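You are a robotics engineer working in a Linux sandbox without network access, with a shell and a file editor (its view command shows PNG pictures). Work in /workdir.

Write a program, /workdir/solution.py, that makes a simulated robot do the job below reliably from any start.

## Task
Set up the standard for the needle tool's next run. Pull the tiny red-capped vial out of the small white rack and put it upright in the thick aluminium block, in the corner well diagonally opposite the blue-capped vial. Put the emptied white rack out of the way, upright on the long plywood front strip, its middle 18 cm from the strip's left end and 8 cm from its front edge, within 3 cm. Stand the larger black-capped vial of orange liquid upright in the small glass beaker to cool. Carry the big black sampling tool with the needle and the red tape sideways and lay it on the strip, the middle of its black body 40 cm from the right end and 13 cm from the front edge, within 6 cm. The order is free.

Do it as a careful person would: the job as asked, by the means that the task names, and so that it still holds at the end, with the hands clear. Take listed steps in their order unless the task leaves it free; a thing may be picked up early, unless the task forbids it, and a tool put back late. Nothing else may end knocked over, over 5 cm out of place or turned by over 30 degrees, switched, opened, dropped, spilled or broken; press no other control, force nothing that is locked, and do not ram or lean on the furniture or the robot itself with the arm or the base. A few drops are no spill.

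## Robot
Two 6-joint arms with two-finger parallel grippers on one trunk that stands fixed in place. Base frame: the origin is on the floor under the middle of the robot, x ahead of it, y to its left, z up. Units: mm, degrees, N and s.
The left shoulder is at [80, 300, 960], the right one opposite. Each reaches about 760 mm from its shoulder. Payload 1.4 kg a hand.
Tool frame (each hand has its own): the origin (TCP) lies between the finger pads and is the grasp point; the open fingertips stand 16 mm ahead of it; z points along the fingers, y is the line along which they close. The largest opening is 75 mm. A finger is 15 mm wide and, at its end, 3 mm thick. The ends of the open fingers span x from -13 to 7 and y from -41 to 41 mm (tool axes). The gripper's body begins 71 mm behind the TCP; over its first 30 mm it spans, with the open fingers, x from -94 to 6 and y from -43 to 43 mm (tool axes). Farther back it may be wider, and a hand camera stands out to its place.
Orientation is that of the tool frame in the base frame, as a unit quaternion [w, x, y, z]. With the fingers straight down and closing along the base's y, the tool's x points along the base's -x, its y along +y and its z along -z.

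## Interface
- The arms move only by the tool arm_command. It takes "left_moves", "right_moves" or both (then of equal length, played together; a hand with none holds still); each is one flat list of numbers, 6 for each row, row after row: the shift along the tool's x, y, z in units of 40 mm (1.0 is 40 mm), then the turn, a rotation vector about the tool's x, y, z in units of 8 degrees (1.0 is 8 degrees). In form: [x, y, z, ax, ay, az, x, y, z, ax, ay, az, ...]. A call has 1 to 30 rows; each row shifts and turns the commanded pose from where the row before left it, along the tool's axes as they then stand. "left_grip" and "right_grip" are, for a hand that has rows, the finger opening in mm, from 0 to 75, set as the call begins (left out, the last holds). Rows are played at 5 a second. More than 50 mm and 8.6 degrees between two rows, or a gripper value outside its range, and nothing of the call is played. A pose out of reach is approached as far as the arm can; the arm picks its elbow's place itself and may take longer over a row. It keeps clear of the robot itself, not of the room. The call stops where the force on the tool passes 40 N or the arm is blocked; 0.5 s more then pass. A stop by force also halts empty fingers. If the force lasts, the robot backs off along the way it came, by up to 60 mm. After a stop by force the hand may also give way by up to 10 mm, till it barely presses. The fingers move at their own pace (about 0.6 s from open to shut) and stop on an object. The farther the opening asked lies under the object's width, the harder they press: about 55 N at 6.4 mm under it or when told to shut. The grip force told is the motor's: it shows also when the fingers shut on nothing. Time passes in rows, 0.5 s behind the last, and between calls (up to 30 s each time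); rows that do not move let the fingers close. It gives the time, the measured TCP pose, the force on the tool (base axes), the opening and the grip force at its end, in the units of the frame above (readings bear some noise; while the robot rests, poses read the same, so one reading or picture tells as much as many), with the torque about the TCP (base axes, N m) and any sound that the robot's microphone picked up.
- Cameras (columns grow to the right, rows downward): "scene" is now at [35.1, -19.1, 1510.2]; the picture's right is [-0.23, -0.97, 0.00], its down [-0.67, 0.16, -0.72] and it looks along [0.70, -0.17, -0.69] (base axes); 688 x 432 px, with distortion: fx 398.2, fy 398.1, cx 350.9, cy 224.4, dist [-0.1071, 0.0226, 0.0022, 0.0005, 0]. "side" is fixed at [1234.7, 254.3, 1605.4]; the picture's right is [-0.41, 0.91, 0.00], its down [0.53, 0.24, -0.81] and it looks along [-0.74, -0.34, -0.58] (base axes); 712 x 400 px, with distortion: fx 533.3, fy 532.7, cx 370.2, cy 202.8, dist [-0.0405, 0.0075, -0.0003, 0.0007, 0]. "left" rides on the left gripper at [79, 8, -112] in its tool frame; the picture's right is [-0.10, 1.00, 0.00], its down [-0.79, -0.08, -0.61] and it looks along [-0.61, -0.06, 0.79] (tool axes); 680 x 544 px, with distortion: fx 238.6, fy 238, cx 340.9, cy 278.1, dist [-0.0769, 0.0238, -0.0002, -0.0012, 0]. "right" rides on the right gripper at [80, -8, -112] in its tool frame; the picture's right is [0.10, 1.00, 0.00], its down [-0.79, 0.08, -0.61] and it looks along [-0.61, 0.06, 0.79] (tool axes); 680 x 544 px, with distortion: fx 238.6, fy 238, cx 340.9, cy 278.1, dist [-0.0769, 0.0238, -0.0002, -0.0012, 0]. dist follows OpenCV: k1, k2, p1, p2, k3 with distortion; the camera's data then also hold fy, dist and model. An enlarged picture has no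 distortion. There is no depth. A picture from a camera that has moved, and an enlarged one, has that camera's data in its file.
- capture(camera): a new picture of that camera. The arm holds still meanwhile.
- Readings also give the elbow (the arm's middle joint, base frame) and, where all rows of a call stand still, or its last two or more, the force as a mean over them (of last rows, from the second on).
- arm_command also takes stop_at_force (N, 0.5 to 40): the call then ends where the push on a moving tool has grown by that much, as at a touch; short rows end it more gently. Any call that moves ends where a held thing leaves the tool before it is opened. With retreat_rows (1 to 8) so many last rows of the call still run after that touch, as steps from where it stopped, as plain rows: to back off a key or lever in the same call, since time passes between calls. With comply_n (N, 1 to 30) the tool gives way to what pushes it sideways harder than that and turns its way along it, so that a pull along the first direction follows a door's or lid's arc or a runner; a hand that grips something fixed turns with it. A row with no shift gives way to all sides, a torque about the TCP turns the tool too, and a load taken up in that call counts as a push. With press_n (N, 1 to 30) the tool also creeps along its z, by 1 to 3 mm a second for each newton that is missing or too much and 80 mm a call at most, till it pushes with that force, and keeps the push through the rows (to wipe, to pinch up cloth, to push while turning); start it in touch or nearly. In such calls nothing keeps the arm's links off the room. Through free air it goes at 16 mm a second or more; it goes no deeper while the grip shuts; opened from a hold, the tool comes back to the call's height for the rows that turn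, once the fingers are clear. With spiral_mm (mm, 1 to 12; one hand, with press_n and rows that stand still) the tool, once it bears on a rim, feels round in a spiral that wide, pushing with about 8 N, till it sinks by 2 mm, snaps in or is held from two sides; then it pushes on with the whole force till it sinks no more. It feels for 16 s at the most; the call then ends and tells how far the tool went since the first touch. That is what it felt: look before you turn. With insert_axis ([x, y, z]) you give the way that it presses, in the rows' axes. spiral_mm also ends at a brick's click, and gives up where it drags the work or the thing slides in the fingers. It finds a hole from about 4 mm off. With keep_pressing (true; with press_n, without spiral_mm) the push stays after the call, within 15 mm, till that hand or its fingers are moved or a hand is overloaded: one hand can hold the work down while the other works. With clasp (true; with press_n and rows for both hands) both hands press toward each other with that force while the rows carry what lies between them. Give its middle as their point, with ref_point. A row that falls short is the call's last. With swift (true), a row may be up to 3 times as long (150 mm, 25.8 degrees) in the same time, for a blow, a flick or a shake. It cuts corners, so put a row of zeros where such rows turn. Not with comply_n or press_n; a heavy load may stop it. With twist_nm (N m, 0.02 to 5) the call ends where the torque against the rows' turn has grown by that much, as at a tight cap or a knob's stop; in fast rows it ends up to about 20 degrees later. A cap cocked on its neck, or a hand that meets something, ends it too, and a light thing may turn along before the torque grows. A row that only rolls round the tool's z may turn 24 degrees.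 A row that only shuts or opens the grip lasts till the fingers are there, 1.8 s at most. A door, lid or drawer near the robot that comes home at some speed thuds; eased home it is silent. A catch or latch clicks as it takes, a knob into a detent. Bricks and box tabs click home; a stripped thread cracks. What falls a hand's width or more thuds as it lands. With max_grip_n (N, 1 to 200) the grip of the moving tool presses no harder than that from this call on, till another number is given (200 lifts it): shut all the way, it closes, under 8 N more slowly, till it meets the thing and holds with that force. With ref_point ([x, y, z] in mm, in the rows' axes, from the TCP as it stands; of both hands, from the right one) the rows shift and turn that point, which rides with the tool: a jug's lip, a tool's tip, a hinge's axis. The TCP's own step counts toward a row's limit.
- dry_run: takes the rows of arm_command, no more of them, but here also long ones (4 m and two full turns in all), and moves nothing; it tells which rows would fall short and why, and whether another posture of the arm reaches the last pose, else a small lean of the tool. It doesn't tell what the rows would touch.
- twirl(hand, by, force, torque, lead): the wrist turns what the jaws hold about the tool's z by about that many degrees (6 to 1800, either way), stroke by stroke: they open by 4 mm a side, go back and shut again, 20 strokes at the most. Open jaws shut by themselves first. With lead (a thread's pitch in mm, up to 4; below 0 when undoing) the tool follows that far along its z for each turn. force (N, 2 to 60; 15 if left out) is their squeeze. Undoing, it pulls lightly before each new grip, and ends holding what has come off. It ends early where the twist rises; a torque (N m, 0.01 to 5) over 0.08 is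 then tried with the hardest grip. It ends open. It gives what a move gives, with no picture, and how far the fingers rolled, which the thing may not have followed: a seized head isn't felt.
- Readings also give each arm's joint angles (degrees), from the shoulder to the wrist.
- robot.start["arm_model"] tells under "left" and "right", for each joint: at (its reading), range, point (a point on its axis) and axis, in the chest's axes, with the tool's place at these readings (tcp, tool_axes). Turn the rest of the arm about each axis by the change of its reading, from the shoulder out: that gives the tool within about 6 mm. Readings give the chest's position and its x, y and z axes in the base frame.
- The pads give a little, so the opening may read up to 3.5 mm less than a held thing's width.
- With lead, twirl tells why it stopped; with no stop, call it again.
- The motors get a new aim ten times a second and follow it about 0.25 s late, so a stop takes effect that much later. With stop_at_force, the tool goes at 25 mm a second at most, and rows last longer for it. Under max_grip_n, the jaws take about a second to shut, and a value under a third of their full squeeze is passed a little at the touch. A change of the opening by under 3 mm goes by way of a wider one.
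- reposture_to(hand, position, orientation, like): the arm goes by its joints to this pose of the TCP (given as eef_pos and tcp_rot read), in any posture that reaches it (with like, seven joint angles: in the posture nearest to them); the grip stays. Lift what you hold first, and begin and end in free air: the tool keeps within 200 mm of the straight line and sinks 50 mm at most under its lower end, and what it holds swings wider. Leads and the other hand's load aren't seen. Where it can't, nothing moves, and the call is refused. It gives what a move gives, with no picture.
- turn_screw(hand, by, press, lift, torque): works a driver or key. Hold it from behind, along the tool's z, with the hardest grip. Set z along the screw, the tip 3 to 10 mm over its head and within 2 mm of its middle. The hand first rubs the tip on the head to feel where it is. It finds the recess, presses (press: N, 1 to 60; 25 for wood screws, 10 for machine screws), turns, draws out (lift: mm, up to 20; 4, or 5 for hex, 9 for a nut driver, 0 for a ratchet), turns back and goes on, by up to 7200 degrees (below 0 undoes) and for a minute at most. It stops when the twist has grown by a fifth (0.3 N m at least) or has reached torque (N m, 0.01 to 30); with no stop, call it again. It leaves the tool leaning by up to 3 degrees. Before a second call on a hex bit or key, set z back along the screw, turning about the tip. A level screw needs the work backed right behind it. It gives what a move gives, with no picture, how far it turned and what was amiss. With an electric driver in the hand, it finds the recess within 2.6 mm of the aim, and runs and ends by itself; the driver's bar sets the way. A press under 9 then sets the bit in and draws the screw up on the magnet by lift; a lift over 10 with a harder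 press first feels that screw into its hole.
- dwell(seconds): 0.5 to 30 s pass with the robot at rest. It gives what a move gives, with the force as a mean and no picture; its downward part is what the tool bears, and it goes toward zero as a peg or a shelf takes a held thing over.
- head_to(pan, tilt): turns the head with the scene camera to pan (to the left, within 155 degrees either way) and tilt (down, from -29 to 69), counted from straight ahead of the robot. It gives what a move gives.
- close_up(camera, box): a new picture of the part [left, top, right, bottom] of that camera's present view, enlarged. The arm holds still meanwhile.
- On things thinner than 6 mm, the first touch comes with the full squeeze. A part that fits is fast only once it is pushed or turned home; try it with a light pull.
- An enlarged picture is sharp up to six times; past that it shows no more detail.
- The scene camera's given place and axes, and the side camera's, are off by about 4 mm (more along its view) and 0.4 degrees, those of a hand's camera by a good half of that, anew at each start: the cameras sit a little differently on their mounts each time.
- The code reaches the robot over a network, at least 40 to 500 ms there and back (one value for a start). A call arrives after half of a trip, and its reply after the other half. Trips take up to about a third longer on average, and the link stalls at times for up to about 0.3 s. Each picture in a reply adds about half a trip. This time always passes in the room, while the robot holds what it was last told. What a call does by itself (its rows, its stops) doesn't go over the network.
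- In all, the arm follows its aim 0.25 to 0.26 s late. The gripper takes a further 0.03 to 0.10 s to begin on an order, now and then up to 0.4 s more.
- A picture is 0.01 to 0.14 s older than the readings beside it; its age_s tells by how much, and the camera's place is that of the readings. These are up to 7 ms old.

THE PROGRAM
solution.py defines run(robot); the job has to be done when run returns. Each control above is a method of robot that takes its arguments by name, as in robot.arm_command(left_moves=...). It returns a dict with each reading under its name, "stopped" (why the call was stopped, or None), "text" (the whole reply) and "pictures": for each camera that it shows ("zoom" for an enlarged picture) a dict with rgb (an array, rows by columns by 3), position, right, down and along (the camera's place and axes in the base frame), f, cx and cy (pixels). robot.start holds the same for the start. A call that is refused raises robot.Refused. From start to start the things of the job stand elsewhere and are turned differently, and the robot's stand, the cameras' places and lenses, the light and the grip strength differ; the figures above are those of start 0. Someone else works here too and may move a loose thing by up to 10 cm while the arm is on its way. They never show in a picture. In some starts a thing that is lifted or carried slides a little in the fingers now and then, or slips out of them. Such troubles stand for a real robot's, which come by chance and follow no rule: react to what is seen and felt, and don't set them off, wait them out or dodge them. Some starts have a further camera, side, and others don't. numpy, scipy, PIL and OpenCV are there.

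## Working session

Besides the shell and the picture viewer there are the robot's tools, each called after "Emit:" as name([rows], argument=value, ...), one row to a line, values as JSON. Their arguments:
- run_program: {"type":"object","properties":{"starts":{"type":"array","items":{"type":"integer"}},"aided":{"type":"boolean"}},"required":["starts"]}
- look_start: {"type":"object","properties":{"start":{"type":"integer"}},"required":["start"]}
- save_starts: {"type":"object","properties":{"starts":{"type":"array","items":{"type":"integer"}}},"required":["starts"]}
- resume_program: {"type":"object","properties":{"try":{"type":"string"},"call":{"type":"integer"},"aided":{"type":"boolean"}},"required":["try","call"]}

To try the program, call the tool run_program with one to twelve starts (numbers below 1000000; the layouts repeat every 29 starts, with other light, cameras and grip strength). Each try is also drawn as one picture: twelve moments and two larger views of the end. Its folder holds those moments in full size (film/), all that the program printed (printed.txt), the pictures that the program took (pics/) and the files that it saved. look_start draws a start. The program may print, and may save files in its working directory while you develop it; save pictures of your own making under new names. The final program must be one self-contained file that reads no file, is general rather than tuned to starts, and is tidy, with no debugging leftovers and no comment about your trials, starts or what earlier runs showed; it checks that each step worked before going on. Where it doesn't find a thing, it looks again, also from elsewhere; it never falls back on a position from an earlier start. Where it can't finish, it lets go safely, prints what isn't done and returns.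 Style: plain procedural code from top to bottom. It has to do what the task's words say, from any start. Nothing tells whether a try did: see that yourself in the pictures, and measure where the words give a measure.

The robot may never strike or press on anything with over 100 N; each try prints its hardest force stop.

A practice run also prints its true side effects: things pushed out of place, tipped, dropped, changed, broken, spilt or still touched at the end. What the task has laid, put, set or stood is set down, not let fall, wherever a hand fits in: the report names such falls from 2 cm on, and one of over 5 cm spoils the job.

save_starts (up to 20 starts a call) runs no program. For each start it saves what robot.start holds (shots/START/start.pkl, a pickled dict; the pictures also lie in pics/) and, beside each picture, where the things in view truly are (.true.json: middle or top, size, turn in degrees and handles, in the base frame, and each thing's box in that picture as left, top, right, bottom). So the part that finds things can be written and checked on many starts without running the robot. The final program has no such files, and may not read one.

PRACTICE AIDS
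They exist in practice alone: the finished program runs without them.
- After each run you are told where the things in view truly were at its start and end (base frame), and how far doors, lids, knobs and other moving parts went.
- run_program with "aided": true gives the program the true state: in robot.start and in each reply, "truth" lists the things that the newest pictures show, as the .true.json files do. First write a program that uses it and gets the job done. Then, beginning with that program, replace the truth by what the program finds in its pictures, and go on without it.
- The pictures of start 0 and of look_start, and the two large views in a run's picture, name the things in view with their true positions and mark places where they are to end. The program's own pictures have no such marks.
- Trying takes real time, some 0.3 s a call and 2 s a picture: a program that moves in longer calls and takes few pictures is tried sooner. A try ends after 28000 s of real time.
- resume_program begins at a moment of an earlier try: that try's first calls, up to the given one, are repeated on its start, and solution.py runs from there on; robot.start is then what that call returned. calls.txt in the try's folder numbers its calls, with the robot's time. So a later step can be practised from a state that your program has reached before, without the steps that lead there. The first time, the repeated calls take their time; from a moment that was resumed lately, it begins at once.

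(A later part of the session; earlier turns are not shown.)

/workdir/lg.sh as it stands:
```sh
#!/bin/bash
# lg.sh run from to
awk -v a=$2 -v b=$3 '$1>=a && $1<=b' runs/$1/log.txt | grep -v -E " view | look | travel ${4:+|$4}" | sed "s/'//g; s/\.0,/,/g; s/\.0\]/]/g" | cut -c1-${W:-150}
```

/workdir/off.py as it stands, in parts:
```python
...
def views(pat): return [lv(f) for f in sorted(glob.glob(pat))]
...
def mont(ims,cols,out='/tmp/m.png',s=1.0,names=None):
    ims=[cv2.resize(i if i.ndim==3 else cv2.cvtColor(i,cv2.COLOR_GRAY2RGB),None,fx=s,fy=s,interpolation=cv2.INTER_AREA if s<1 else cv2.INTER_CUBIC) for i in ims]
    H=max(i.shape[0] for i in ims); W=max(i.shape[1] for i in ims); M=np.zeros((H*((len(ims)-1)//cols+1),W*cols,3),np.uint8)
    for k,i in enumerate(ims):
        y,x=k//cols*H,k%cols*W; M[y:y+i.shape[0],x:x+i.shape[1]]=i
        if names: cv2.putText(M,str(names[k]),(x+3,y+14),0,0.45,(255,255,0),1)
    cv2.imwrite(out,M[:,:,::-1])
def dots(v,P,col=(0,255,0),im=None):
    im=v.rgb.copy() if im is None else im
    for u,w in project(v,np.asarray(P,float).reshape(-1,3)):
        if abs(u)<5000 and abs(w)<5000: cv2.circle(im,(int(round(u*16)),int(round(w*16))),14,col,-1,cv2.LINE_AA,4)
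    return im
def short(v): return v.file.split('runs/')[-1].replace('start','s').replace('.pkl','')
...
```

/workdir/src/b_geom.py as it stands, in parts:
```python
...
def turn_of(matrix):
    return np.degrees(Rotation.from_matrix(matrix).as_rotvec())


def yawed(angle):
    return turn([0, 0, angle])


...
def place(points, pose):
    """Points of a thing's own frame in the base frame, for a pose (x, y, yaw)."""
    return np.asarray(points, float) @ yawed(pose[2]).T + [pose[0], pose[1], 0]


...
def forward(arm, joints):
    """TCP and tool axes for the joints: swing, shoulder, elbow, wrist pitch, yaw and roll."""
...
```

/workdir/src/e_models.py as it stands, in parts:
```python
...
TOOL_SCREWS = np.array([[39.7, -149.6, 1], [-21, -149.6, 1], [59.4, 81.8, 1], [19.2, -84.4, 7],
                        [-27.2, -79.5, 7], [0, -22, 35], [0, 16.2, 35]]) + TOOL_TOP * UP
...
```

View /workdir/runs/039_start13/film.png

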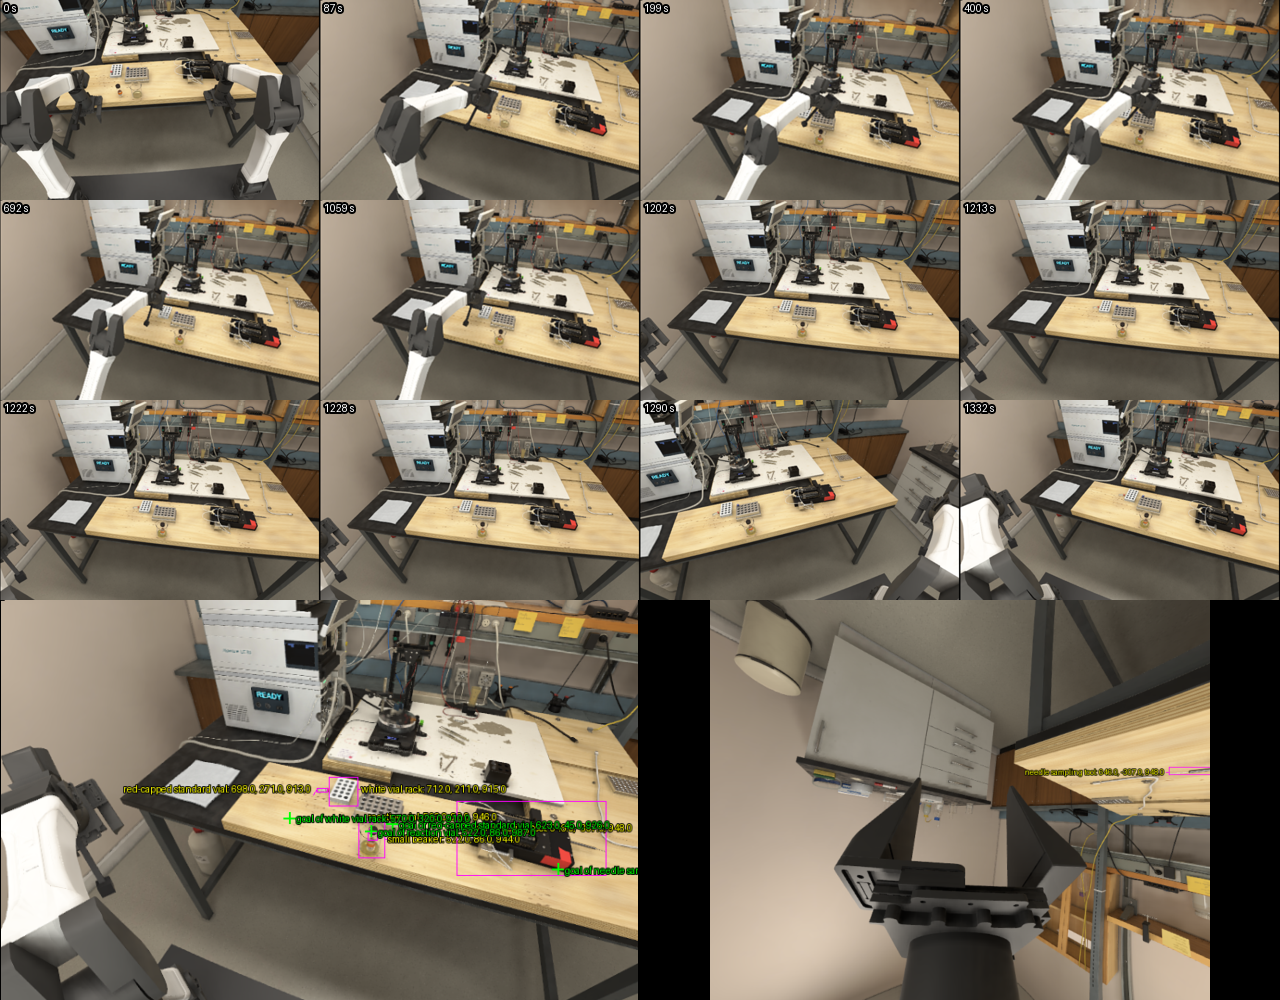

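```bash
cd /workdir && W=170 ./lg.sh 039_start13 60 330 "MOVED|find|inspect" | head -120; grep -n "" src/c_move.py | sed -n 1,110p | grep -A16 "def settle"
```

```text
63 sight orange vial [10.1 -3.7 -8. ] yaw 0.0 0.95 shift [10.1 -3.7 -8. ]
66 settle 0 [ 1.4 -0.1 -0.8] (2.5, 2.5, 5) [0. 0. 0. 0. 0. 0.]
66 sight orange vial [-0.6  0.5  1.5] yaw 0.0 0.95 shift [ 9.5 -3.2 -6.5]
84 settle 5 [-0.4 -0.3 -0. ] (1.2, 1, 2) [-0.1 -0.2  0.2 -0.1 -0.   0.2]
87 grasp 20.20 26.50
87 held_at [1.3 0.  7.7]
93 sight beaker [-3.6 -0.4  0. ] yaw 0.0 0.88 shift [ 5.9 -3.6 -6.5]
93 TRUTH orange vial {centre: [480, 104, 1026], yaw: -99, tilt: 1}
97 settle 0 [0.8 0.7 2.7] (2.5, 2.5, 5) [-0.1 -0.2  0.2 -0.1 -0.   0.2]
101 settle 0 [-0.2  0.6 -1.1] (1.5, 1.5, 3) [-0.1 -0.2  0.2 -0.1 -0.   0.2]
106 down 3 0.24 [ 1.2 -1.3  0.1]
106 TRUTH orange vial {centre: [523, 83, 946], yaw: -99, tilt: 1}
106 TRUTH beaker {centre: [522, 86, 944], yaw: -178, tilt: 0}
118 blue 3 1.14
118 red in well -0.07
118 blue 3 1.15
118 red 2 0.81
118 hold [26.5 50.  -6.2]
141 sight rack [3.7 2.5 2.1] yaw 0.5 0.92 shift [ 9.6 -1.1 -4.4]
145 settle 0 [ 1.1 -0.8 -0.4] (2.5, 2.5, 5) [-0.1 -0.2  0.2 -0.1 -0.   0.2]
145 sight rack [ 0.5 -0.4 -3. ] yaw -0.1 0.87 shift [10.1 -1.4 -7.3]
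155 settle 2 [ 0.7  0.4 -0.1] (1.2, 1, 2) [-0.1 -0.2  0.8 -0.8 -0.1  0.1]
158 grasp 11.80 23.80
158 held_at [ 0.8 -0.6  9.4]
166 sight block [-3.5  0.4  3.1] yaw 0.4 0.68 shift [ 6.6 -1.1 -4.2]
180 settle 2 [ 0.4 -0.4  0.1] (1.5, 1.5, 3) [-0.2 -0.8  1.5 -1.5 -0.1  0.3]
180 sight block [-0.6 -1.8 -0.4] yaw -0.1 0.68 shift [ 6.  -2.8 -4.6]
202 settle 5 [-1.  -0.1 -1.1] (1.3, 0.6, 3) [-0.2 -1.   1.5 -1.4  0.   0.2]
202 TRUTH red {centre: [625, 44, 970], yaw: -129, tilt: 4}
202 over [ 0.8 -0.7 28.1]
207 enter -1.80 0.00 [ 3.3 -2.3 21.1]
230 settle 5 [-0.7 -0.8 -7. ] (1.3, 0.6, 3) [-0.2 -1.1  1.5 -1.5  0.1  0.2]
230 TRUTH red {centre: [626, 47, 976], yaw: -129, tilt: 4}
230 over [ 1.1  0.1 34. ]
236 enter -1.80 2.00 [ 4.1 -0.8 21.1]
259 settle 5 [ -1.2  -1.5 -11. ] (1.3, 0.6, 3) [-0.1 -1.5  1.5 -1.5 -0.   0.2]
259 TRUTH red {centre: [626, 44, 980], yaw: -129, tilt: 4}
259 over [ 1.9  0.2 38. ]
264 enter -1.80 -2.00 [ 2.9 -0.7 21. ]
286 settle 5 [ -2.5  -1.  -14.3] (1.3, 0.6, 3) [-0.1 -1.5  1.5 -1.5  0.1  0.2]
286 TRUTH red {centre: [624, 43, 983], yaw: -129, tilt: 4}
286 over [ 2.5 -1.1 41.3]
292 enter -4.80 0.00 [ 1.5 -0.4 17.9]
317 settle 5 [ -2.7  -0.3 -12.4] (1.3, 0.6, 3) [-0.1 -1.5  1.5 -1.5  0.1  0.3]
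317 TRUTH red {centre: [629, 41, 981], yaw: -129, tilt: 4}
317 over [ 2.1 -1.8 39.4]
323 enter 1.20 0.00 [ 2.1 -2.5 21.7]
81:def settle(arm, tcp, axes, tolerance, tries=6):
82:    """Free the joints from their friction with a fading tremor and trim their sag, until the TCP is in place."""
83:    goal = joints_for(arm, tcp, axes)
84:    for _ in range(tries):
85:        miss = (tcp - true_pose(arm)[0]) @ yawed(goal[0])
86:        if np.linalg.norm(miss / tolerance) < 1 and np.abs(goal - read_joints(arm))[3:].max() < 1.5:
87:            break
88:        play(arm, goal + arm.trim + np.outer(np.linspace(1, 0, 12) * (-1) ** np.arange(12), TREMOR))
89:        arm.trim = np.clip(arm.trim + 0.7 * (goal - read_joints(arm)), -1.5, 1.5)
90:    say('settle', _, (tcp - true_pose(arm)[0]) @ yawed(heading_of(axes)), tolerance, arm.trim, level=2)  #DEBUG
91:
92:
93:def go(arm, tcp, axes, pace, tolerance, tries=6):
94:    move(arm, tcp, axes, pace)
95:    settle(arm, tcp, axes, tolerance, tries)
96:
97:
```

```bash
cd /workdir && awk '$1>=166 && $1<=290' runs/039_start13/moves.txt | cut -c1-200; W=170 ./lg.sh 039_start13 1150 1400 "MOVED|find orange" | head -90
```

```text
166.3 l off [-0.19  0.53  0.31 -0.23 -0.38  0.7 ] q [-19.76  48.61  39.25  43.09 -20.88  20.28] tcp [619.8, 51.0, 1018.7] op 11.7 27 F [-4.2, 0.3, -1.1] 
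173.5 l off [-0.4  -0.06  1.25 -0.81  0.33  0.33] q [-19.99  54.14  33.25  46.74 -20.52  21.79] tcp [624.7, 48.7, 992.6] op 11.7 27 F [-13.5, 5.2, -5.0] 
176.6 l off [-0.14 -0.86  2.36 -1.39 -0.06  0.24] q [-20.09  54.29  32.6   46.97 -20.4   21.57] tcp [625.0, 47.7, 994.8] op 11.7 28 F [8.2, -2.4, 3.2] 
179.6 l off [-0.17 -0.89  2.01 -1.62 -0.11  0.33] q [-20.12  53.83  33.61  46.77 -20.37  21.58] tcp [623.3, 48.1, 993.2] op 11.7 28 F [6.4, -1.5, 1.6] 
183.8 l off [ 0.08 -1.04  1.27 -1.19 -0.27  0.3 ] q [-20.07  51.85  37.61  44.25 -20.34  21.64] tcp [622.2, 49.2, 993.1] op 11.7 28 F [0.1, 0.0, -1.9] 
186.8 l off [-0.08 -1.17  2.17 -1.71  0.13  0.06] q [-19.99  52.64  36.26  45.11 -20.68  21.86] tcp [622.7, 49.0, 992.1] op 11.7 27 F [0.7, -1.0, -0.1] 
189.8 l off [-0.18 -1.09  2.37 -1.62  0.23  0.02] q [-19.84  52.31  36.07  45.02 -20.62  21.73] tcp [623.9, 50.4, 997.0] op 11.7 28 F [-5.5, 1.6, -2.6] 
192.9 l off [-0.2  -1.6   3.9  -2.48  0.13  0.16] q [-19.87  52.8   34.53  45.88 -20.41  21.52] tcp [624.6, 50.2, 1000.0] op 11.7 28 F [-0.2, -0.5, 0.5] 
195.9 l off [-0.1  -0.94  2.27 -1.37 -0.02  0.19] q [-20.01  51.78  36.16  44.77 -20.29  21.56] tcp [623.8, 49.4, 1002.4] op 11.7 28 F [2.1, -0.7, 1.1] 
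198.9 l off [-0.17 -0.49  1.43 -1.08 -0.09  0.13] q [-19.88  51.68  37.    44.57 -20.34  21.67] tcp [623.2, 51.0, 998.2] op 11.7 27 F [-6.1, 2.4, -2.9] 
202.0 l off [-0.16 -1.08  2.38 -1.54  0.09  0.2 ] q [-19.91  52.7   36.    45.27 -20.6   21.57] tcp [623.1, 49.8, 992.8] op 11.7 28 F [-5.2, 1.9, -2.7] 
207.4 l off [-0.07 -0.93  2.3  -0.77  0.17  0.23] q [-20.    49.78  44.12  38.17 -20.5   21.61] tcp [625.5, 48.2, 985.7] op 11.7 28 F [8.0, -2.2, 3.3] 
208.7 l off [-0.07 -0.92  2.26 -0.74  0.17  0.23] q [-20.    49.77  44.15  38.14 -20.5   21.61] tcp [625.5, 48.2, 985.6] op 11.7 28 F [6.9, -1.8, 3.0] 
212.3 l off [ 0.15 -0.05  1.16 -0.52 -0.03  0.36] q [-19.89  52.07  36.72  44.44 -20.61  21.7 ] tcp [624.0, 49.8, 996.5] op 11.7 28 F [-1.9, 0.8, -1.1] 
215.3 l off [-0.13 -1.55  3.41 -2.38  0.12  0.12] q [-19.73  52.92  34.92  45.95 -20.69  21.85] tcp [624.1, 51.5, 996.1] op 11.7 28 F [-3.8, 0.6, -1.5] 
218.3 l off [-0.01 -0.84  1.81 -1.03 -0.23  0.49] q [-19.84  51.81  36.52  44.53 -20.28  21.43] tcp [624.5, 51.0, 1000.2] op 11.7 28 F [5.6, -1.0, 1.4] 
221.3 l off [-0.16 -1.17  2.53 -1.43  0.06  0.23] q [-19.58  52.5   35.81  45.27 -20.81  21.94] tcp [624.7, 52.6, 996.3] op 11.7 27 F [-5.7, 3.0, -2.6] 
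224.4 l off [-0.04 -1.16  1.55 -0.83 -0.22  0.29] q [-19.79  52.38  36.78  44.49 -20.4   21.77] tcp [624.7, 51.4, 992.7] op 11.7 28 F [1.0, -0.2, -0.8] 
227.4 l off [-0.12 -1.31  2.64 -1.75  0.12  0.08] q [-19.65  52.5   35.69  45.77 -20.89  21.99] tcp [623.0, 52.3, 995.9] op 11.7 28 F [-0.5, 1.1, -0.7] 
230.4 l off [-0.18 -0.96  2.08 -1.51  0.15  0.17] q [-19.63  52.03  36.26  45.02 -20.73  21.76] tcp [624.1, 52.4, 998.7] op 11.7 28 F [-1.0, 0.2, -0.4] 
235.9 l off [-0.27 -1.11  2.45 -0.9   0.32  0.18] q [-19.61  49.9   43.89  38.34 -20.75  21.78] tcp [627.0, 51.5, 985.7] op 11.7 27 F [7.3, -1.9, 2.1] 
237.1 l off [-0.27 -1.11  2.45 -0.9   0.32  0.18] q [-19.61  49.9   43.89  38.34 -20.75  21.78] tcp [627.0, 51.5, 985.7] op 11.7 27 F [7.3, -2.2, 2.1] 
240.8 l off [-0.43 -0.28  1.66 -0.73  0.39  0.06] q [-20.06  52.13  36.4   44.38 -20.3   21.37] tcp [624.4, 48.4, 998.1] op 11.7 28 F [-11.6, 4.8, -4.1] 
243.8 l off [-0.15 -1.76  4.1  -2.62  0.08  0.18] q [-20.15  52.95  34.42  45.92 -20.26  21.45] tcp [623.8, 47.8, 999.0] op 11.7 28 F [6.3, -2.1, 3.2] 
246.8 l off [-0.17 -1.15  2.37 -1.45 -0.06  0.28] q [-20.12  51.9   36.14  44.75 -20.15  21.36] tcp [623.6, 48.5, 1001.2] op 11.7 27 F [6.5, -1.9, 2.9] 
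249.8 l off [-0.01 -2.41  5.08 -2.98  0.14  0.24] q [-20.3   53.4   33.44  46.32 -20.45  21.46] tcp [623.8, 45.5, 1000.0] op 11.7 28 F [10.1, -2.8, 2.9] 
252.8 l off [-0.04 -2.    4.62 -2.72  0.04  0.12] q [-20.16  52.75  33.89  46.02 -20.25  21.59] tcp [624.4, 47.6, 1004.4] op 11.7 28 F [8.9, -2.9, 3.5] 
255.9 l off [-0.06 -1.45  2.87 -1.73 -0.12  0.35] q [-20.12  52.19  35.65  45.03 -20.12  21.27] tcp [623.9, 48.4, 1000.8] op 11.7 27 F [2.5, -1.9, 0.4] 
258.9 l off [-0.15 -1.54  3.54 -2.31  0.01  0.23] q [-20.04  52.33  34.98  45.61 -20.38  21.53] tcp [623.6, 48.8, 1002.6] op 11.7 28 F [2.2, -0.8, 2.0] 
264.4 l off [-0.18 -1.47  2.46 -1.28  0.03  0.09] q [-20.12  49.75  44.02  38.53 -20.29  21.58] tcp [624.4, 47.9, 985.6] op 11.7 27 F [-3.4, 1.0, -1.8] 
265.6 l off [-0.21 -1.3   2.15 -0.99  0.11  0.25] q [-20.09  49.58  44.33  38.25 -20.37  21.43] tcp [624.4, 47.9, 986.0] op 11.7 28 F [2.6, -0.8, 1.1] 
268.2 l off [-0.15 -1.41  3.71 -2.   -0.16  0.42] q [-19.82  51.32  37.09  44.46 -20.37  21.58] tcp [623.3, 51.5, 1001.7] op 11.7 27 F [-10.7, 3.4, -3.8] 
271.2 l off [-0.12 -1.66  3.41 -2.22  0.08  0.32] q [-19.91  50.91  37.84  44.33 -20.55  21.56] tcp [621.2, 50.6, 1001.2] op 11.7 28 F [4.8, -1.0, 1.8] 
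274.3 l off [-0.03 -1.41  3.4  -1.97 -0.16  0.21] q [-20.01  50.66  37.85  44.09 -20.25  21.72] tcp [621.9, 50.3, 1004.2] op 11.7 28 F [-6.3, 1.3, -3.4] 
277.4 l off [-0.08 -1.48  3.04 -1.69  0.23  0.39] q [-19.89  50.8   38.21  43.81 -20.8   21.47] tcp [621.7, 49.9, 1001.3] op 11.7 28 F [-3.5, 0.9, -2.2] 
280.4 l off [-0.06 -1.52  3.88 -2.44  0.2   0.26] q [-19.92  50.8   37.36  44.55 -20.53  21.71] tcp [621.5, 50.6, 1005.0] op 11.7 28 F [-1.8, 0.7, -1.3] 
283.4 l off [-0.09 -1.89  3.74 -2.37  0.11  0.14] q [-19.89  51.14  37.51  44.48 -20.4   21.78] tcp [622.0, 51.2, 1000.6] op 11.7 28 F [3.7, -0.4, 0.3] 
286.4 l off [-0.07 -1.72  4.33 -2.57  0.15  0.23] q [-19.92  50.98  36.91  44.68 -20.48  21.58] tcp [622.1, 50.4, 1005.9] op 11.7 27 F [3.1, -1.9, 1.5] 
1169 settle 5 [-7.3 -0.9 -2.4] (1.5, 1.5, 3) [ 0.6 -1.5  1.5 -1.5  0.1  0.7]
1176 down 3 12.02 [ 9.  -1.6 11.4]
1190 find block [664.   91.1  -0.1] 0.97 0.72 [-14.   -1.1]
1190 find rack [727.4 212.7  -0.1] 0.85 1.00 [-15.4  -1.7]
1190 inspect block [-6.  -3.6  0.1] -5.00 0.68
1190 blue 3 1.18
1190 red in well -0.07
1190 inspect block [-6.  -3.6  0.1] -5.00 0.68
1190 blue 3 1.17
1190 inspect rack [ 0.7 -1.7 -0.2] 1.00 1.00
1190 red 12 -0.08
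1190 TROUBLE the red-capped vial is not in the rack
1190 find block [664.1  91.2  -0.1] 0.98 0.72 [-14.1  -1.2]
1190 find rack [727.5 212.7  -0. ] 0.84 1.00 [-15.5  -1.7]
1190 inspect block [-5.1 -3.6  0.1] -4.00 0.71
1190 blue 3 1.18
1190 red in well -0.07
1190 inspect block [-5.1 -3.6  0.1] -4.00 0.71
1190 blue 3 1.18
1190 inspect rack [-0.6 -2.  -0.2] -0.00 1.00
1190 red 12 -0.07
1190 TROUBLE the red-capped vial is not in the rack
1190 find block [664.1  91.1  -0.1] 0.98 0.72 [-14.1  -1.1]
1190 find rack [727.5 212.6  -0.2] 0.84 1.00 [-15.5  -1.6]
1190 inspect block [-5.  -3.5  0.1] -4.00 0.71
1190 blue 3 1.19
1190 red in well -0.07
1190 inspect block [-6.  -3.6  0.1] -5.00 0.68
1190 blue 3 1.17
1190 inspect rack [ 0.6 -1.6 -0.1] 1.00 1.00
1190 red 12 -0.08
1190 TROUBLE the red-capped vial is not in the rack
1190 find block [664.   91.1  -0.3] 0.97 0.72 [-14.   -1.1]
1190 find rack [727.4 212.7  -0.3] 0.84 1.00 [-15.4  -1.7]
1190 inspect block [-6.  -3.6  0.3] -5.00 0.70
1190 blue 3 1.18
1190 red in well -0.07
1190 inspect block [-6.  -3.6  0.3] -5.00 0.69
1190 blue 3 1.18
1190 inspect rack [-0.5 -2.1  0. ] -0.00 1.00
1190 red 12 -0.07
1190 TROUBLE the red-capped vial is not in the rack
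1190 find block [664.   91.1  -0.1] 0.96 0.72 [-14.   -1.1]
1190 find rack [727.4 212.7  -0.2] 0.85 1.00 [-15.4  -1.7]
1190 inspect block [-5.  -3.6  0.1] -4.00 0.71
1190 blue 3 1.18
1190 red in well -0.07
1190 find tool body [ 677.1 -254.2   -4.8] 0.78 0.50 [-17.   3.]
1190 find tool [ 672.3 -256.1   -4. ] 1.00 [-12.2   4.9]
1240 sight tool [ 19.4 -19.3 -17.6] yaw -0.2 0.32 shift [ 19.4 -19.3 -17.6]
1240 TROUBLE the tool is not where it was
1250 find tool body [ 676.7 -253.9   -4.6] 0.78 0.47 [-16.6   2.7]
1250 find tool [ 672.3 -256.2   -4. ] 1.00 [-12.2   4.9]
1260 sight tool [-4.3 -9.7 -2.3] yaw 0.3 0.30 shift [-4.3 -9.7 -2.3]
1260 TROUBLE the tool is not where it was
1269 find tool body [ 676.8 -254.    -4.7] 0.78 0.50 [-16.7   2.7]
1269 find tool [ 672.3 -256.2   -4. ] 1.00 [-12.2   4.9]
1280 sight tool [ 24.8 -11.5 -18.2] yaw 1.6 0.32 shift [ 24.8 -11.5 -18.2]
1280 TROUBLE the tool is not where it was
1289 find tool body [ 676.7 -254.    -4.6] 0.78 0.50 [-16.6   2.7]
1289 find tool [ 672.3 -256.2   -4. ] 1.00 [-12.2   4.9]
1300 sight tool [ 11.8  -8.6 -13.2] yaw 0.2 0.31 shift [ 11.8  -8.6 -13.2]
1300 TROUBLE the tool is not where it was
1309 find tool body [ 676.8 -254.    -4.7] 0.78 0.47 [-16.7   2.8]
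1309 find tool [ 672.3 -256.2   -4. ] 1.00 [-12.2   4.9]
1319 sight tool [ -6.1 -11.3  -1.2] yaw -1.2 0.21 shift [ -6.1 -11.3  -1.2]
1319 TROUBLE the tool is not where it was
1328 find tool body [ 676.8 -254.    -4.6] 0.78 0.50 [-16.7   2.7]
1328 find tool [ 672.3 -256.2   -4. ] 1.00 [-12.2   4.9]
1328 find block [664.   91.1  -0.3] 0.96 0.72 [-14.   -1.1]
1328 find rack [727.4 212.7  -0.1] 0.84 1.00 [-15.4  -1.7]
1328 find beaker [533.8  86.9   0. ] 0.61 0.91 [-11.8  -0.9]
```

```bash
cd /workdir && cat > t36.py <<'E'
exec(open('off.py').read())
import re
d=sys.argv[1]; side=sys.argv[2]; step=int(sys.argv[3])
arm=SimpleNamespace(root=np.array([60,300*(1 if side=='l' else -1),960.]))
rows=[]
for l in open('runs/%s/moves.txt'%d):
    if l.split()[1]!=side: continue
    a=re.findall(r'\[(.*?)\]',l); off=np.array(a[0].split(),float); q=np.array(a[1].split(),float)
    (p,A),(r,B)=forward(arm,q+off),forward(arm,q)
    rows.append(np.r_[float(l.split()[0]),(p-r)@yawed(q[0]),turn_of(A@B.T)@yawed(q[0]),q[2],off])
rows=np.array(rows)
for i in range(0,len(rows),step): print(np.array2string(np.median(rows[i:i+step],0),precision=1,formatter={'float':lambda x:'%6.1f'%x}))
E
python t36.py 039_start13 l 12; echo; python t36.py 039_start13 r 1 | head -30; ls runs/039_start13/v*right*
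```

```text
[  62.2    0.5   -0.6   -0.8    0.0   -0.0   -0.3   95.1    0.0    0.2   -0.0   -0.3   -0.1    0.2]
[  99.1   -1.0    0.1   -0.1    0.1    0.0   -0.2   89.1    0.1   -0.2    0.3   -0.1   -0.1    0.2]
[ 147.1   -0.0   -1.8   -2.8    0.0   -0.1   -0.2   57.4   -0.2    0.1    0.4   -0.4   -0.0    0.1]
[ 191.4   -0.7   -1.3   -2.0    0.2   -0.2   -0.2   36.1   -0.2   -0.9    2.3   -1.4    0.1    0.2]
[ 228.9   -1.3   -1.3   -1.2    0.2   -0.3   -0.2   36.3   -0.2   -1.1    2.4   -1.2    0.1    0.2]
[ 266.9   -2.1   -0.7   -1.5    0.2   -0.3   -0.2   37.4   -0.1   -1.5    3.5   -2.1    0.1    0.2]
[ 306.2   -2.5   -0.4    0.0    0.3   -0.7   -0.2   29.6   -0.1   -2.8    5.6   -3.3    0.1    0.4]
[ 343.2   -2.9   -0.2    1.5    0.5   -0.8   -0.3   36.9   -0.1   -2.5    4.5   -2.5    0.1    0.5]
[ 382.1   -4.1   -0.3    1.0    0.5   -0.8   -0.3   31.2   -0.1   -3.7    7.0   -4.0    0.2    0.5]
[ 422.0   -4.4    0.3    0.7    0.6   -0.8   -0.1   26.3   -0.1   -4.2    9.0   -4.9    0.3    0.5]
[ 459.6   -4.5    0.7   -0.3    0.6   -0.6   -0.1   30.3   -0.0   -3.8    7.9   -4.2    0.2    0.5]
[ 497.6   -5.1    2.1    2.1    0.7   -0.9   -0.0   37.0    0.0   -3.8    6.6   -3.7    0.4    0.5]
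[ 533.8   -3.9    3.0    1.4    0.7   -0.8    0.1   20.2    0.1   -5.6   10.8   -5.6    0.4    0.5]
[ 571.8   -5.4    3.4    6.2    0.6   -1.5    0.1   36.7    0.2   -4.3    6.8   -3.7    0.4    0.5]
[ 609.9   -5.6    3.8    7.0    0.6   -1.5    0.1   35.3    0.2   -4.8    7.8   -4.3    0.4    0.5]
[ 647.4   -5.3    4.5    6.1    0.7   -1.7    0.3   32.5    0.3   -5.4    8.9   -5.3    0.5    0.5]
[ 690.5   -3.8    7.3    9.7    0.4   -2.0    0.4   49.7    0.7   -3.6    5.4   -3.8    0.0    0.5]
[ 724.8   -4.1    6.7    7.1    0.3   -1.8    0.3   51.0    0.6   -3.4    5.3   -3.6    0.0    0.4]
[ 759.8   -5.4    6.9    6.4    0.5   -1.9    0.4   50.2    0.6   -3.7    6.0   -3.7    0.1    0.4]
[ 794.5   -5.5    7.7    6.6    0.4   -1.9    0.5   51.5    0.6   -3.7    6.1   -3.9    0.2    0.4]
[ 829.8   -5.5    8.3    6.2    0.5   -2.0    0.4   50.6    0.7   -4.1    7.1   -4.8    0.1    0.6]
[ 864.8   -6.3    8.3    5.4    0.4   -2.0    0.5   51.4    0.8   -4.0    6.9   -4.5    0.0    0.5]
[ 901.1   -5.6    8.4    2.9    0.5   -1.6    0.4   47.4    0.7   -3.9    6.9   -4.9    0.1    0.6]
[ 937.1   -6.5    8.2    3.7    0.5   -1.8    0.3   48.1    0.8   -4.3    7.5   -5.1   -0.1    0.7]
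[ 971.6   -7.1    8.9    3.1    0.6   -1.6    0.4   48.7    0.8   -4.6    7.8   -5.2    0.1    0.7]
[1007.6   -7.0    8.9    2.6    0.5   -1.8    0.2   51.7    0.8   -4.6    8.3   -5.4   -0.1    0.8]
[1045.0   -7.3    7.1    3.8    0.5   -2.1    0.3   49.3    0.6   -5.0    8.8   -5.9    0.2    0.5]
[1080.3   -7.7    6.0    3.3    0.6   -2.0    0.4   51.4    0.4   -4.7    8.4   -5.8    0.3    0.5]
[1115.8   -7.2    7.6    4.7    0.7   -2.0    0.4   49.6    0.6   -4.4    8.1   -5.5    0.3    0.6]
[1149.7   -7.2    7.9    3.2    0.5   -1.9    0.2   47.4    0.7   -4.8    8.8   -6.0   -0.0    0.8]
[1176.8   -7.8    7.1   -1.6    0.5   -1.3    0.2   51.4    0.6   -4.4    9.1   -5.2    0.1    0.7]

[   9.2    1.4    0.6   -0.6   -0.0   -0.2   -0.1  109.8    0.2    0.1    0.2   -0.5   -0.3    0.2]
[  12.6    2.3   -0.2   -1.4    0.3    0.1    0.1  110.0   -0.3    0.5   -0.0   -0.4    0.5   -0.1]
[  42.8   -0.7    2.5   -5.0    0.1    0.3    0.8   36.3    0.2   -0.5    1.9   -1.1    0.3   -0.5]
[  47.7   -0.4   -2.1   -1.9    0.1   -0.2   -0.7  109.2   -0.3   -0.4    0.8   -0.7   -0.2    0.3]
[  49.5    1.9   -2.0   -1.6    0.2    0.0   -0.1  109.9   -0.6    0.3    0.1   -0.5    0.6   -0.2]
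[1238.2   20.4   14.5   -4.5   -0.1    0.4    3.2   51.1    1.1    8.1  -12.9    5.2    1.4   -1.5]
[1240.2   -0.2    3.5   -5.0   -0.2    0.2    0.5   35.8    0.4   -0.7    2.4   -1.5    0.0   -0.2]
[1246.3    0.2    1.3   -2.1    0.1   -0.2    0.6  109.2    0.0   -0.2    0.8   -0.7    0.4   -0.3]
[1249.6    0.8   -0.0   -1.3    0.1    0.3    0.1  110.1   -0.1    0.4   -0.1    0.1    0.3   -0.1]
[1258.4   19.8   14.7   -4.0    0.2    0.3    3.2   51.3    1.1    7.9  -12.7    5.1    1.6   -1.4]
[1260.4   -0.1    3.3   -5.0   -0.2    0.3    0.8   37.1    0.3   -0.3    1.6   -0.9    0.2   -0.5]
[1265.8   -2.9    1.6   -1.6   -0.3   -0.1    0.5  109.1    0.4   -0.8    0.9   -0.2   -0.2   -0.2]
[1269.1    0.8    1.5    0.6   -0.1   -0.3    0.3  109.9    0.3   -0.1    0.1   -0.3   -0.1   -0.1]
[1278.1   20.4   14.2   -4.6    0.4    0.4    3.2   51.7    1.0    8.2  -13.1    5.3    1.9   -1.3]
[1280.1    0.8    2.3   -4.5   -0.1    0.5    0.7   39.0    0.2    0.7   -0.4    0.2    0.4   -0.5]
[1285.7   -0.6    0.6   -1.1    0.0   -0.3    0.2  109.2    0.1   -0.5    0.8   -0.6    0.1   -0.1]
[1288.9    2.0   -1.8    0.5   -0.1   -0.1    0.1  110.3   -0.5    0.4   -0.3   -0.2    0.3   -0.4]
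[1297.7   15.9   12.5   -5.5   -0.0    0.3    2.5   48.5    1.0    6.3   -9.8    3.7    1.0   -1.1]
[1299.5    2.7    2.3   -4.9   -0.0    0.7    0.8   41.0    0.1    1.8   -2.3    1.2    0.4   -0.5]
[1305.3   -0.8    0.5   -0.8   -0.3   -0.3    0.3  109.3    0.2   -0.5    0.7   -0.5   -0.1   -0.3]
[1308.6    2.2   -1.7   -2.4   -0.0    0.2    0.0  109.9   -0.4    0.5    0.1   -0.4    0.3   -0.4]
[1317.5   14.8   11.4   -5.4    0.2    0.2    2.6   47.3    0.8    5.7   -8.6    3.0    1.4   -1.2]
[1319.3    2.9    2.0   -4.5   -0.0    0.7    0.7   41.4    0.1    1.9   -2.7    1.4    0.4   -0.4]
[1325.1    0.8    0.7    2.5   -0.2   -0.4    0.4  110.3    0.1   -0.1   -0.3   -0.1    0.1   -0.3]
[1328.3    3.2   -2.3   -0.3   -0.1    0.0   -0.0  110.4   -0.5    0.7   -0.4   -0.3    0.3   -0.4]
runs/039_start13/v006_mount_rightZ.pkl
runs/039_start13/v101_carr_right.pkl
runs/039_start13/v102_carr_rightZ.pkl
runs/039_start13/v105_carr_right.pkl
runs/039_start13/v106_carr_rightZ.pkl
runs/039_start13/v109_carr_right.pkl
runs/039_start13/v110_carr_rightZ.pkl
runs/039_start13/v113_carr_right.pkl
runs/039_start13/v114_carr_rightZ.pkl
runs/039_start13/v117_carr_right.pkl
runs/039_start13/v118_carr_rightZ.pkl
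```

```bash
cd /workdir && cat > solution.py <<'E'
import numpy as np
def run(robot):
    def pos(r): return np.array(r['left_eef_pos']), r['left_tcp_rot']
    r = robot.arm_command(left_moves=[0,0,-1.0,0,0,0]*2+[0]*6*3)
    print('start', pos(r))
    for v, n in ((0.004, 6), (0.0004, 20), (0.006, 4), (0.0006, 20)):
        a = pos(r)[0]
        for _ in range(n):
            r = robot.arm_command(left_moves=[0, v, 0, 0, 0, 0] * 30)
        print(v, 'exact', v * 40 * 30 * n, 'moved', pos(r)[0] - a)
    print(r['text'])
E
python - <<'E'
exec(open('off.py').read())
vs=views('runs/039_start13/v10[1256]_carr*')+views('runs/039_start13/v11[78]_carr*')
ims=[]
for v in vs:
    pose=v.things['tool']
    ims.append(dots(v,place(TOOL_SCREWS,pose)))
    a=v.arms['right']; print(short(v),a['skew'],a['shift'],a['mount'],v.position,pose)
mont(ims,3,s=0.8,names=[short(v) for v in vs])
E
```

```text
039_s13/v101_carr_right [ 0.5 -0.5 -0.5 -0.8 -0.2 -4.5] [0. 0. 0.] [ 0.8  3.2 -0.2] [ 504.7 -327.4 1079.4] [ 672.3 -256.1   -4. ]
039_s13/v102_carr_rightZ [ 0.5 -0.5 -0.5 -0.8 -0.2 -4.5] [0. 0. 0.] [ 0.8  3.2 -0.2] [ 504.8 -327.3 1079.3] [ 672.3 -256.1   -4. ]
039_s13/v105_carr_right [ 0.5 -0.5 -0.5 -0.9 -0.2 -4.7] [0. 0. 0.] [ 0.8  3.2 -0.2] [ 502.1 -320.9 1072.3] [ 672.3 -256.2   -4. ]
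039_s13/v106_carr_rightZ [ 0.5 -0.5 -0.5 -0.9 -0.2 -4.7] [0. 0. 0.] [ 0.8  3.2 -0.2] [ 502.1 -320.9 1072.3] [ 672.3 -256.2   -4. ]
039_s13/v117_carr_right [ 0.5 -0.5 -0.5 -0.9 -0.2 -4.7] [0. 0. 0.] [ 0.8  3.2 -0.2] [ 498.5 -319.7 1070.6] [ 672.3 -256.2   -4. ]
039_s13/v118_carr_rightZ [ 0.5 -0.5 -0.5 -0.9 -0.2 -4.7] [0. 0. 0.] [ 0.8  3.2 -0.2] [ 498.5 -319.7 1070.6] [ 672.3 -256.2   -4. ]
```

Emit:
run_program(starts=[0], aided=true)

```text
start 0: the program ran to its end; ended at 336 s after 51 calls; force stops 0; side effects: none; picture: runs/040_start0/film.png
truly, at the start (base frame, mm): red-capped standard vial middle [568.0, 242.0, 926.0], turned -90.0 degrees; front right well of the vial block top [623.0, 45.0, 926.0], turned -90.0 degrees; reaction vial middle [530.0, 170.0, 942.0], turned -90.0 degrees; small beaker middle [529.0, 107.0, 944.0], turned -44.0 degrees; white vial rack middle [604.0, 224.0, 915.0], turned -90.0 degrees; plywood front strip top [621.0, -135.0, 907.0], turned -90.0 degrees; needle sampling tool middle [659.0, -202.0, 948.0], turned 8.0 degrees; vial cap middle [568.0, 242.0, 942.0], turned -90.0 degrees; reaction vial cap middle [530.0, 170.0, 975.0], turned -90.0 degrees; syringe plunger middle [600.0, -159.0, 931.0], slid to 0.0 (shut 0.0, open 30.0); solvent vial middle [635.0, -148.0, 961.0], turned 8.0 degrees; solvent vial cap middle [634.0, -142.0, 961.0], turned 8.0 degrees; sample vial middle [677.0, 135.0, 942.0], turned -90.0 degrees; aluminum vial block middle [650.0, 90.0, 927.0], turned -90.0 degrees; vial cap middle [677.0, 135.0, 958.0], turned -90.0 degrees; solvent vial middle [687.0, -141.0, 961.0], turned 8.0 degrees
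truly, at the end (base frame, mm): red-capped standard vial middle [568.0, 242.0, 926.0], turned -90.0 degrees; front right well of the vial block top [623.0, 45.0, 926.0], turned -90.0 degrees; reaction vial middle [530.0, 170.0, 942.0], turned -90.0 degrees; small beaker middle [529.0, 107.0, 944.0], turned -44.0 degrees; white vial rack middle [604.0, 224.0, 915.0], turned -90.0 degrees; plywood front strip top [621.0, -135.0, 907.0], turned -90.0 degrees; needle sampling tool middle [659.0, -202.0, 948.0], turned 8.0 degrees; vial cap middle [568.0, 242.0, 942.0], turned -90.0 degrees; reaction vial cap middle [530.0, 170.0, 975.0], turned -90.0 degrees; syringe plunger middle [600.0, -159.0, 931.0], slid to 0.0 (shut 0.0, open 30.0); solvent vial middle [635.0, -148.0, 961.0], turned 8.0 degrees; solvent vial cap middle [634.0, -142.0, 961.0], turned 8.0 degrees; solvent vial middle [687.0, -141.0, 961.0], turned 8.0 degrees; vial cap middle [677.0, 135.0, 958.0], turned -90.0 degrees; solvent vial cap middle [686.0, -134.0, 961.0], turned 8.0 degrees; sample vial middle [677.0, 135.0, 942.0], turned -90.0 degrees
truly, parts that move: syringe plunger slides from 0 (shut) to 30 (open) mm: 0 at the start, 0 to 0 on the way, 0 at the end
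start (array([397.1, 299.4, 961.5]), [-0.01, 0.004, 1.0, 0.003])
0.004 exact 28.799999999999997 moved [-1.2 33.1  4.7]
0.0004 exact 9.6 moved [0.9 1.8 1.3]
0.006 exact 28.799999999999997 moved [-0.4 22.7  2.1]
0.0006 exact 14.399999999999997 moved [ 1.2  1.5 -0.7]
clock: 336.2
left_eef_pos: [397.6, 358.5, 968.9]
left_tcp_rot: [0.001, 0.004, 1.0, 0.004]
left_wrist_force: [0.3, -0.4, 0.5]
left_mean force: [-0.75, -0.33, -0.07]
left_wrist_torque: [0.0, 0.01, 0.02]
left_opening: 74.8
left_grip_force: 0.0
left_joint angles: [-8.5, 25.5, 0.0, 75.8, 78.6, 90.5, -8.8]
left_elbow: [191.6, 321.4, 1199.4]
right_eef_pos: [396.7, -303.6, 884.3]
right_tcp_rot: [0.0, 0.001, 1.0, -0.004]
right_wrist_force: [0.2, -1.4, 0.4]
right_mean force: [0.1, -0.09, -0.03]
right_wrist_torque: [0.02, 0.01, -0.01]
right_opening: 74.9
right_grip_force: 0.0
right_joint angles: [-0.3, 26.8, 0.0, 93.3, 59.9, 90.4, -0.3]
right_elbow: [198.9, -300.3, 1195.9]
left joints allow a turn about the tool's z of: [110.0, -130.0]
chest position: [0.0, -0.0, 959.9]
chest axes: [[1.0, 0.0, 0.0], [0.0, 1.0, 0.0], [0.0, 0.0, 1.0]]
head pan, tilt: [-13.3, 43.6]
```

View /tmp/m.png

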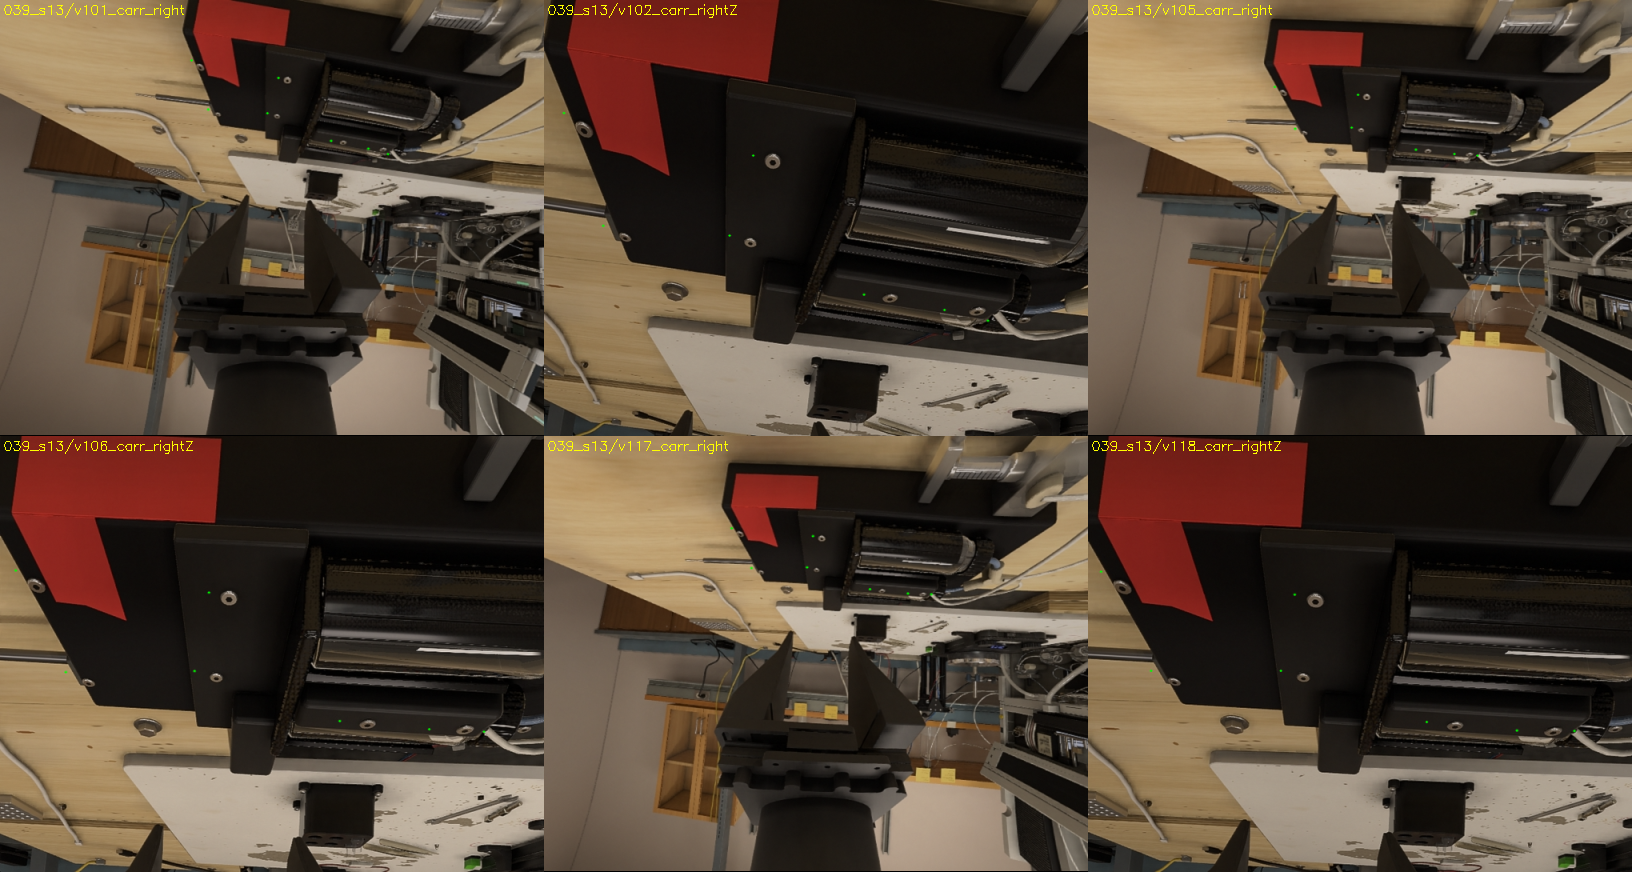

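```bash
cd /workdir && cat > solution.py <<'E'
import numpy as np
from scipy.spatial.transform import Rotation
def run(robot):
    def rot(r):
        w, x, y, z = r['left_tcp_rot']; return Rotation.from_quat([x, y, z, w])
    r = robot.arm_command(left_moves=[0,0,-1.0,0,0,0]*2+[0]*6*3)
    for v, n in ((0.004, 10), (-0.006, 10), (0.002, 10), (0.013, 5), (-0.012, 5)):
        a = rot(r)
        for _ in range(n):
            r = robot.arm_command(left_moves=[0, 0, 0, 0, 0, v] * 30)
        print(v, 'exact', v * 8 * 30 * n, 'turned', np.degrees((a.inv() * rot(r)).as_rotvec()).round(2))
    for v, n in ((0.504, 10), (0.2024, 10)):
        a = np.array(r['left_eef_pos'])
        for _ in range(n):
            r = robot.arm_command(left_moves=[0, v, 0, 0, 0, 0, 0, -round(v, 1), 0, 0, 0, 0] * 14 + [0] * 12)
        print(v, 'exact', (v - round(v, 1)) * 40 * 14 * n, 'moved', np.array(r['left_eef_pos']) - a)
E
grep -h "sight tool" runs/0[23]*_start*/log.txt | awk '{for(i=1;i<=NF;i++) if($i=="yaw") print $(i+2)}' | sort -n | tr '\n' ' '; grep -n "def sight" -A32 src/g_find.py | head -50
```

```text
0.17 0.21 0.23 0.30 0.30 0.31 0.32 0.32 0.43 0.44 0.44 0.44 0.44 0.44 0.45 0.45 0.45 0.46 0.46 0.46 0.47 0.47 0.47 0.48 0.49 0.49 0.49 0.50 0.50 0.51 0.51 0.51 0.52 0.52 0.52 0.53 0.53 0.53 0.54 0.54 0.54 0.55 0.56 0.56 0.57 0.58 0.58 0.58 0.58 0.59 0.60 0.60 0.60 0.60 0.61 0.61 0.61 0.62 0.63 0.64 0.64 0.64 0.64 0.64 0.65 0.65 0.65 0.65 0.65 0.65 0.66 0.66 0.66 0.67 0.69 0.69 0.69 0.69 0.70 0.71 0.72 0.72 0.73 0.73 0.73 0.75 0.75 0.76 0.76 0.77 0.77 0.78 0.79 0.79 0.79 0.79 0.79 0.79 0.79 0.79 0.79 0.80 0.80 0.80 0.80 0.81 0.81 0.81 0.81 0.81 0.81 0.81 0.81 0.81 0.81 0.81 0.81 0.81 0.81 0.81 0.81 0.82 0.82 0.82 0.82 0.82 0.82 0.82 0.82 0.82 0.83 0.83 0.83 0.84 0.84 0.84 0.84 0.84 0.84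 0.84 0.84 0.84 0.85 0.86 0.86 0.86 0.86 0.86 0.86 0.86 0.87 0.87 0.87 0.87 0.87 0.88 0.88 0.88 0.88 0.89 0.91 0.92 0.92 0.95 90:def sight(arm, name, wide=False):
91-    """See a thing with the hand camera, and learn from it where the hand truly is."""
92-    pose, look = state.things[name], LOOKS[name]
93-    # From close by, the tool's screw heads are seen too flatly to tell how far ahead they are.
94-    shows_range = wide or name != 'tool'
95-    free = (shows_range, 1, len(look.yaws) > 1, 1)
96-    spans, step = ((36, 36, 24), 2) if wide else ((7 * shows_range, 7, 7), 1)
97-    view = hand_look(arm)
98-    shift = align(view, look.parts + (TOOL_BODY if name == 'tool' else []), pose, spans, step)
99-    seen_at, rise, share = fit(view, look.parts, pose + shift * [1, 1, 0], -shift[2], free, (2, 1.5))
100-    if name != 'beaker':
101-        corners = extent(look.parts, seen_at) - rise * UP
102-        view = enlarge(view, np.r_[corners, corners + 25 * UP] if name in ('rack', 'block') else corners, 1.15)
103-        shift = align(view, look.parts, seen_at, (5, 5, 5), 1, rise) if wide and name == 'tool' else np.zeros(3)
104-        seen_at, rise = seen_at + shift * [1, 1, 0], rise - shift[2]
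105-        seen_at, rise, share = fit(view, look.parts, seen_at, rise, free, (2, 1.2, 1, 0.7))
106-    correction = np.r_[pose[:2] - seen_at[:2], rise]
107-    if name == 'beaker':
108-        # The size of its faint floor is a poor gauge of height, so only the direction to it is used.
109-        way = place([0, 0, BEAKER_FLOOR], pose) - correction - view.position
110-        correction = correction - way * rise / way[2]
111-    say('sight', name, correction, 'yaw %.1f' % (seen_at[2] - pose[2]), float(share), 'shift', arm.shift + correction)  #DEBUG
112-    if share < min(look.share, 0.6) or np.abs((arm.shift + correction)[:2]).max() > 40:
113-        raise Trouble('the %s is not where it was' % name)
114-    arm.shift = arm.shift + correction
115-    pose[2] = seen_at[2]
116-
117-
118-def strongest(view, tint, points):
119-    """Which of the points shows a colour most, and how strongly."""
120-    around = np.asarray(points)[:, None] + ring([0, 0, 0], 4.5, 12)
121-    strength = np.median(sampled(colour(view, tint), project(view, around)), axis=1)
122-    return strength.argmax(), strength.max()
```

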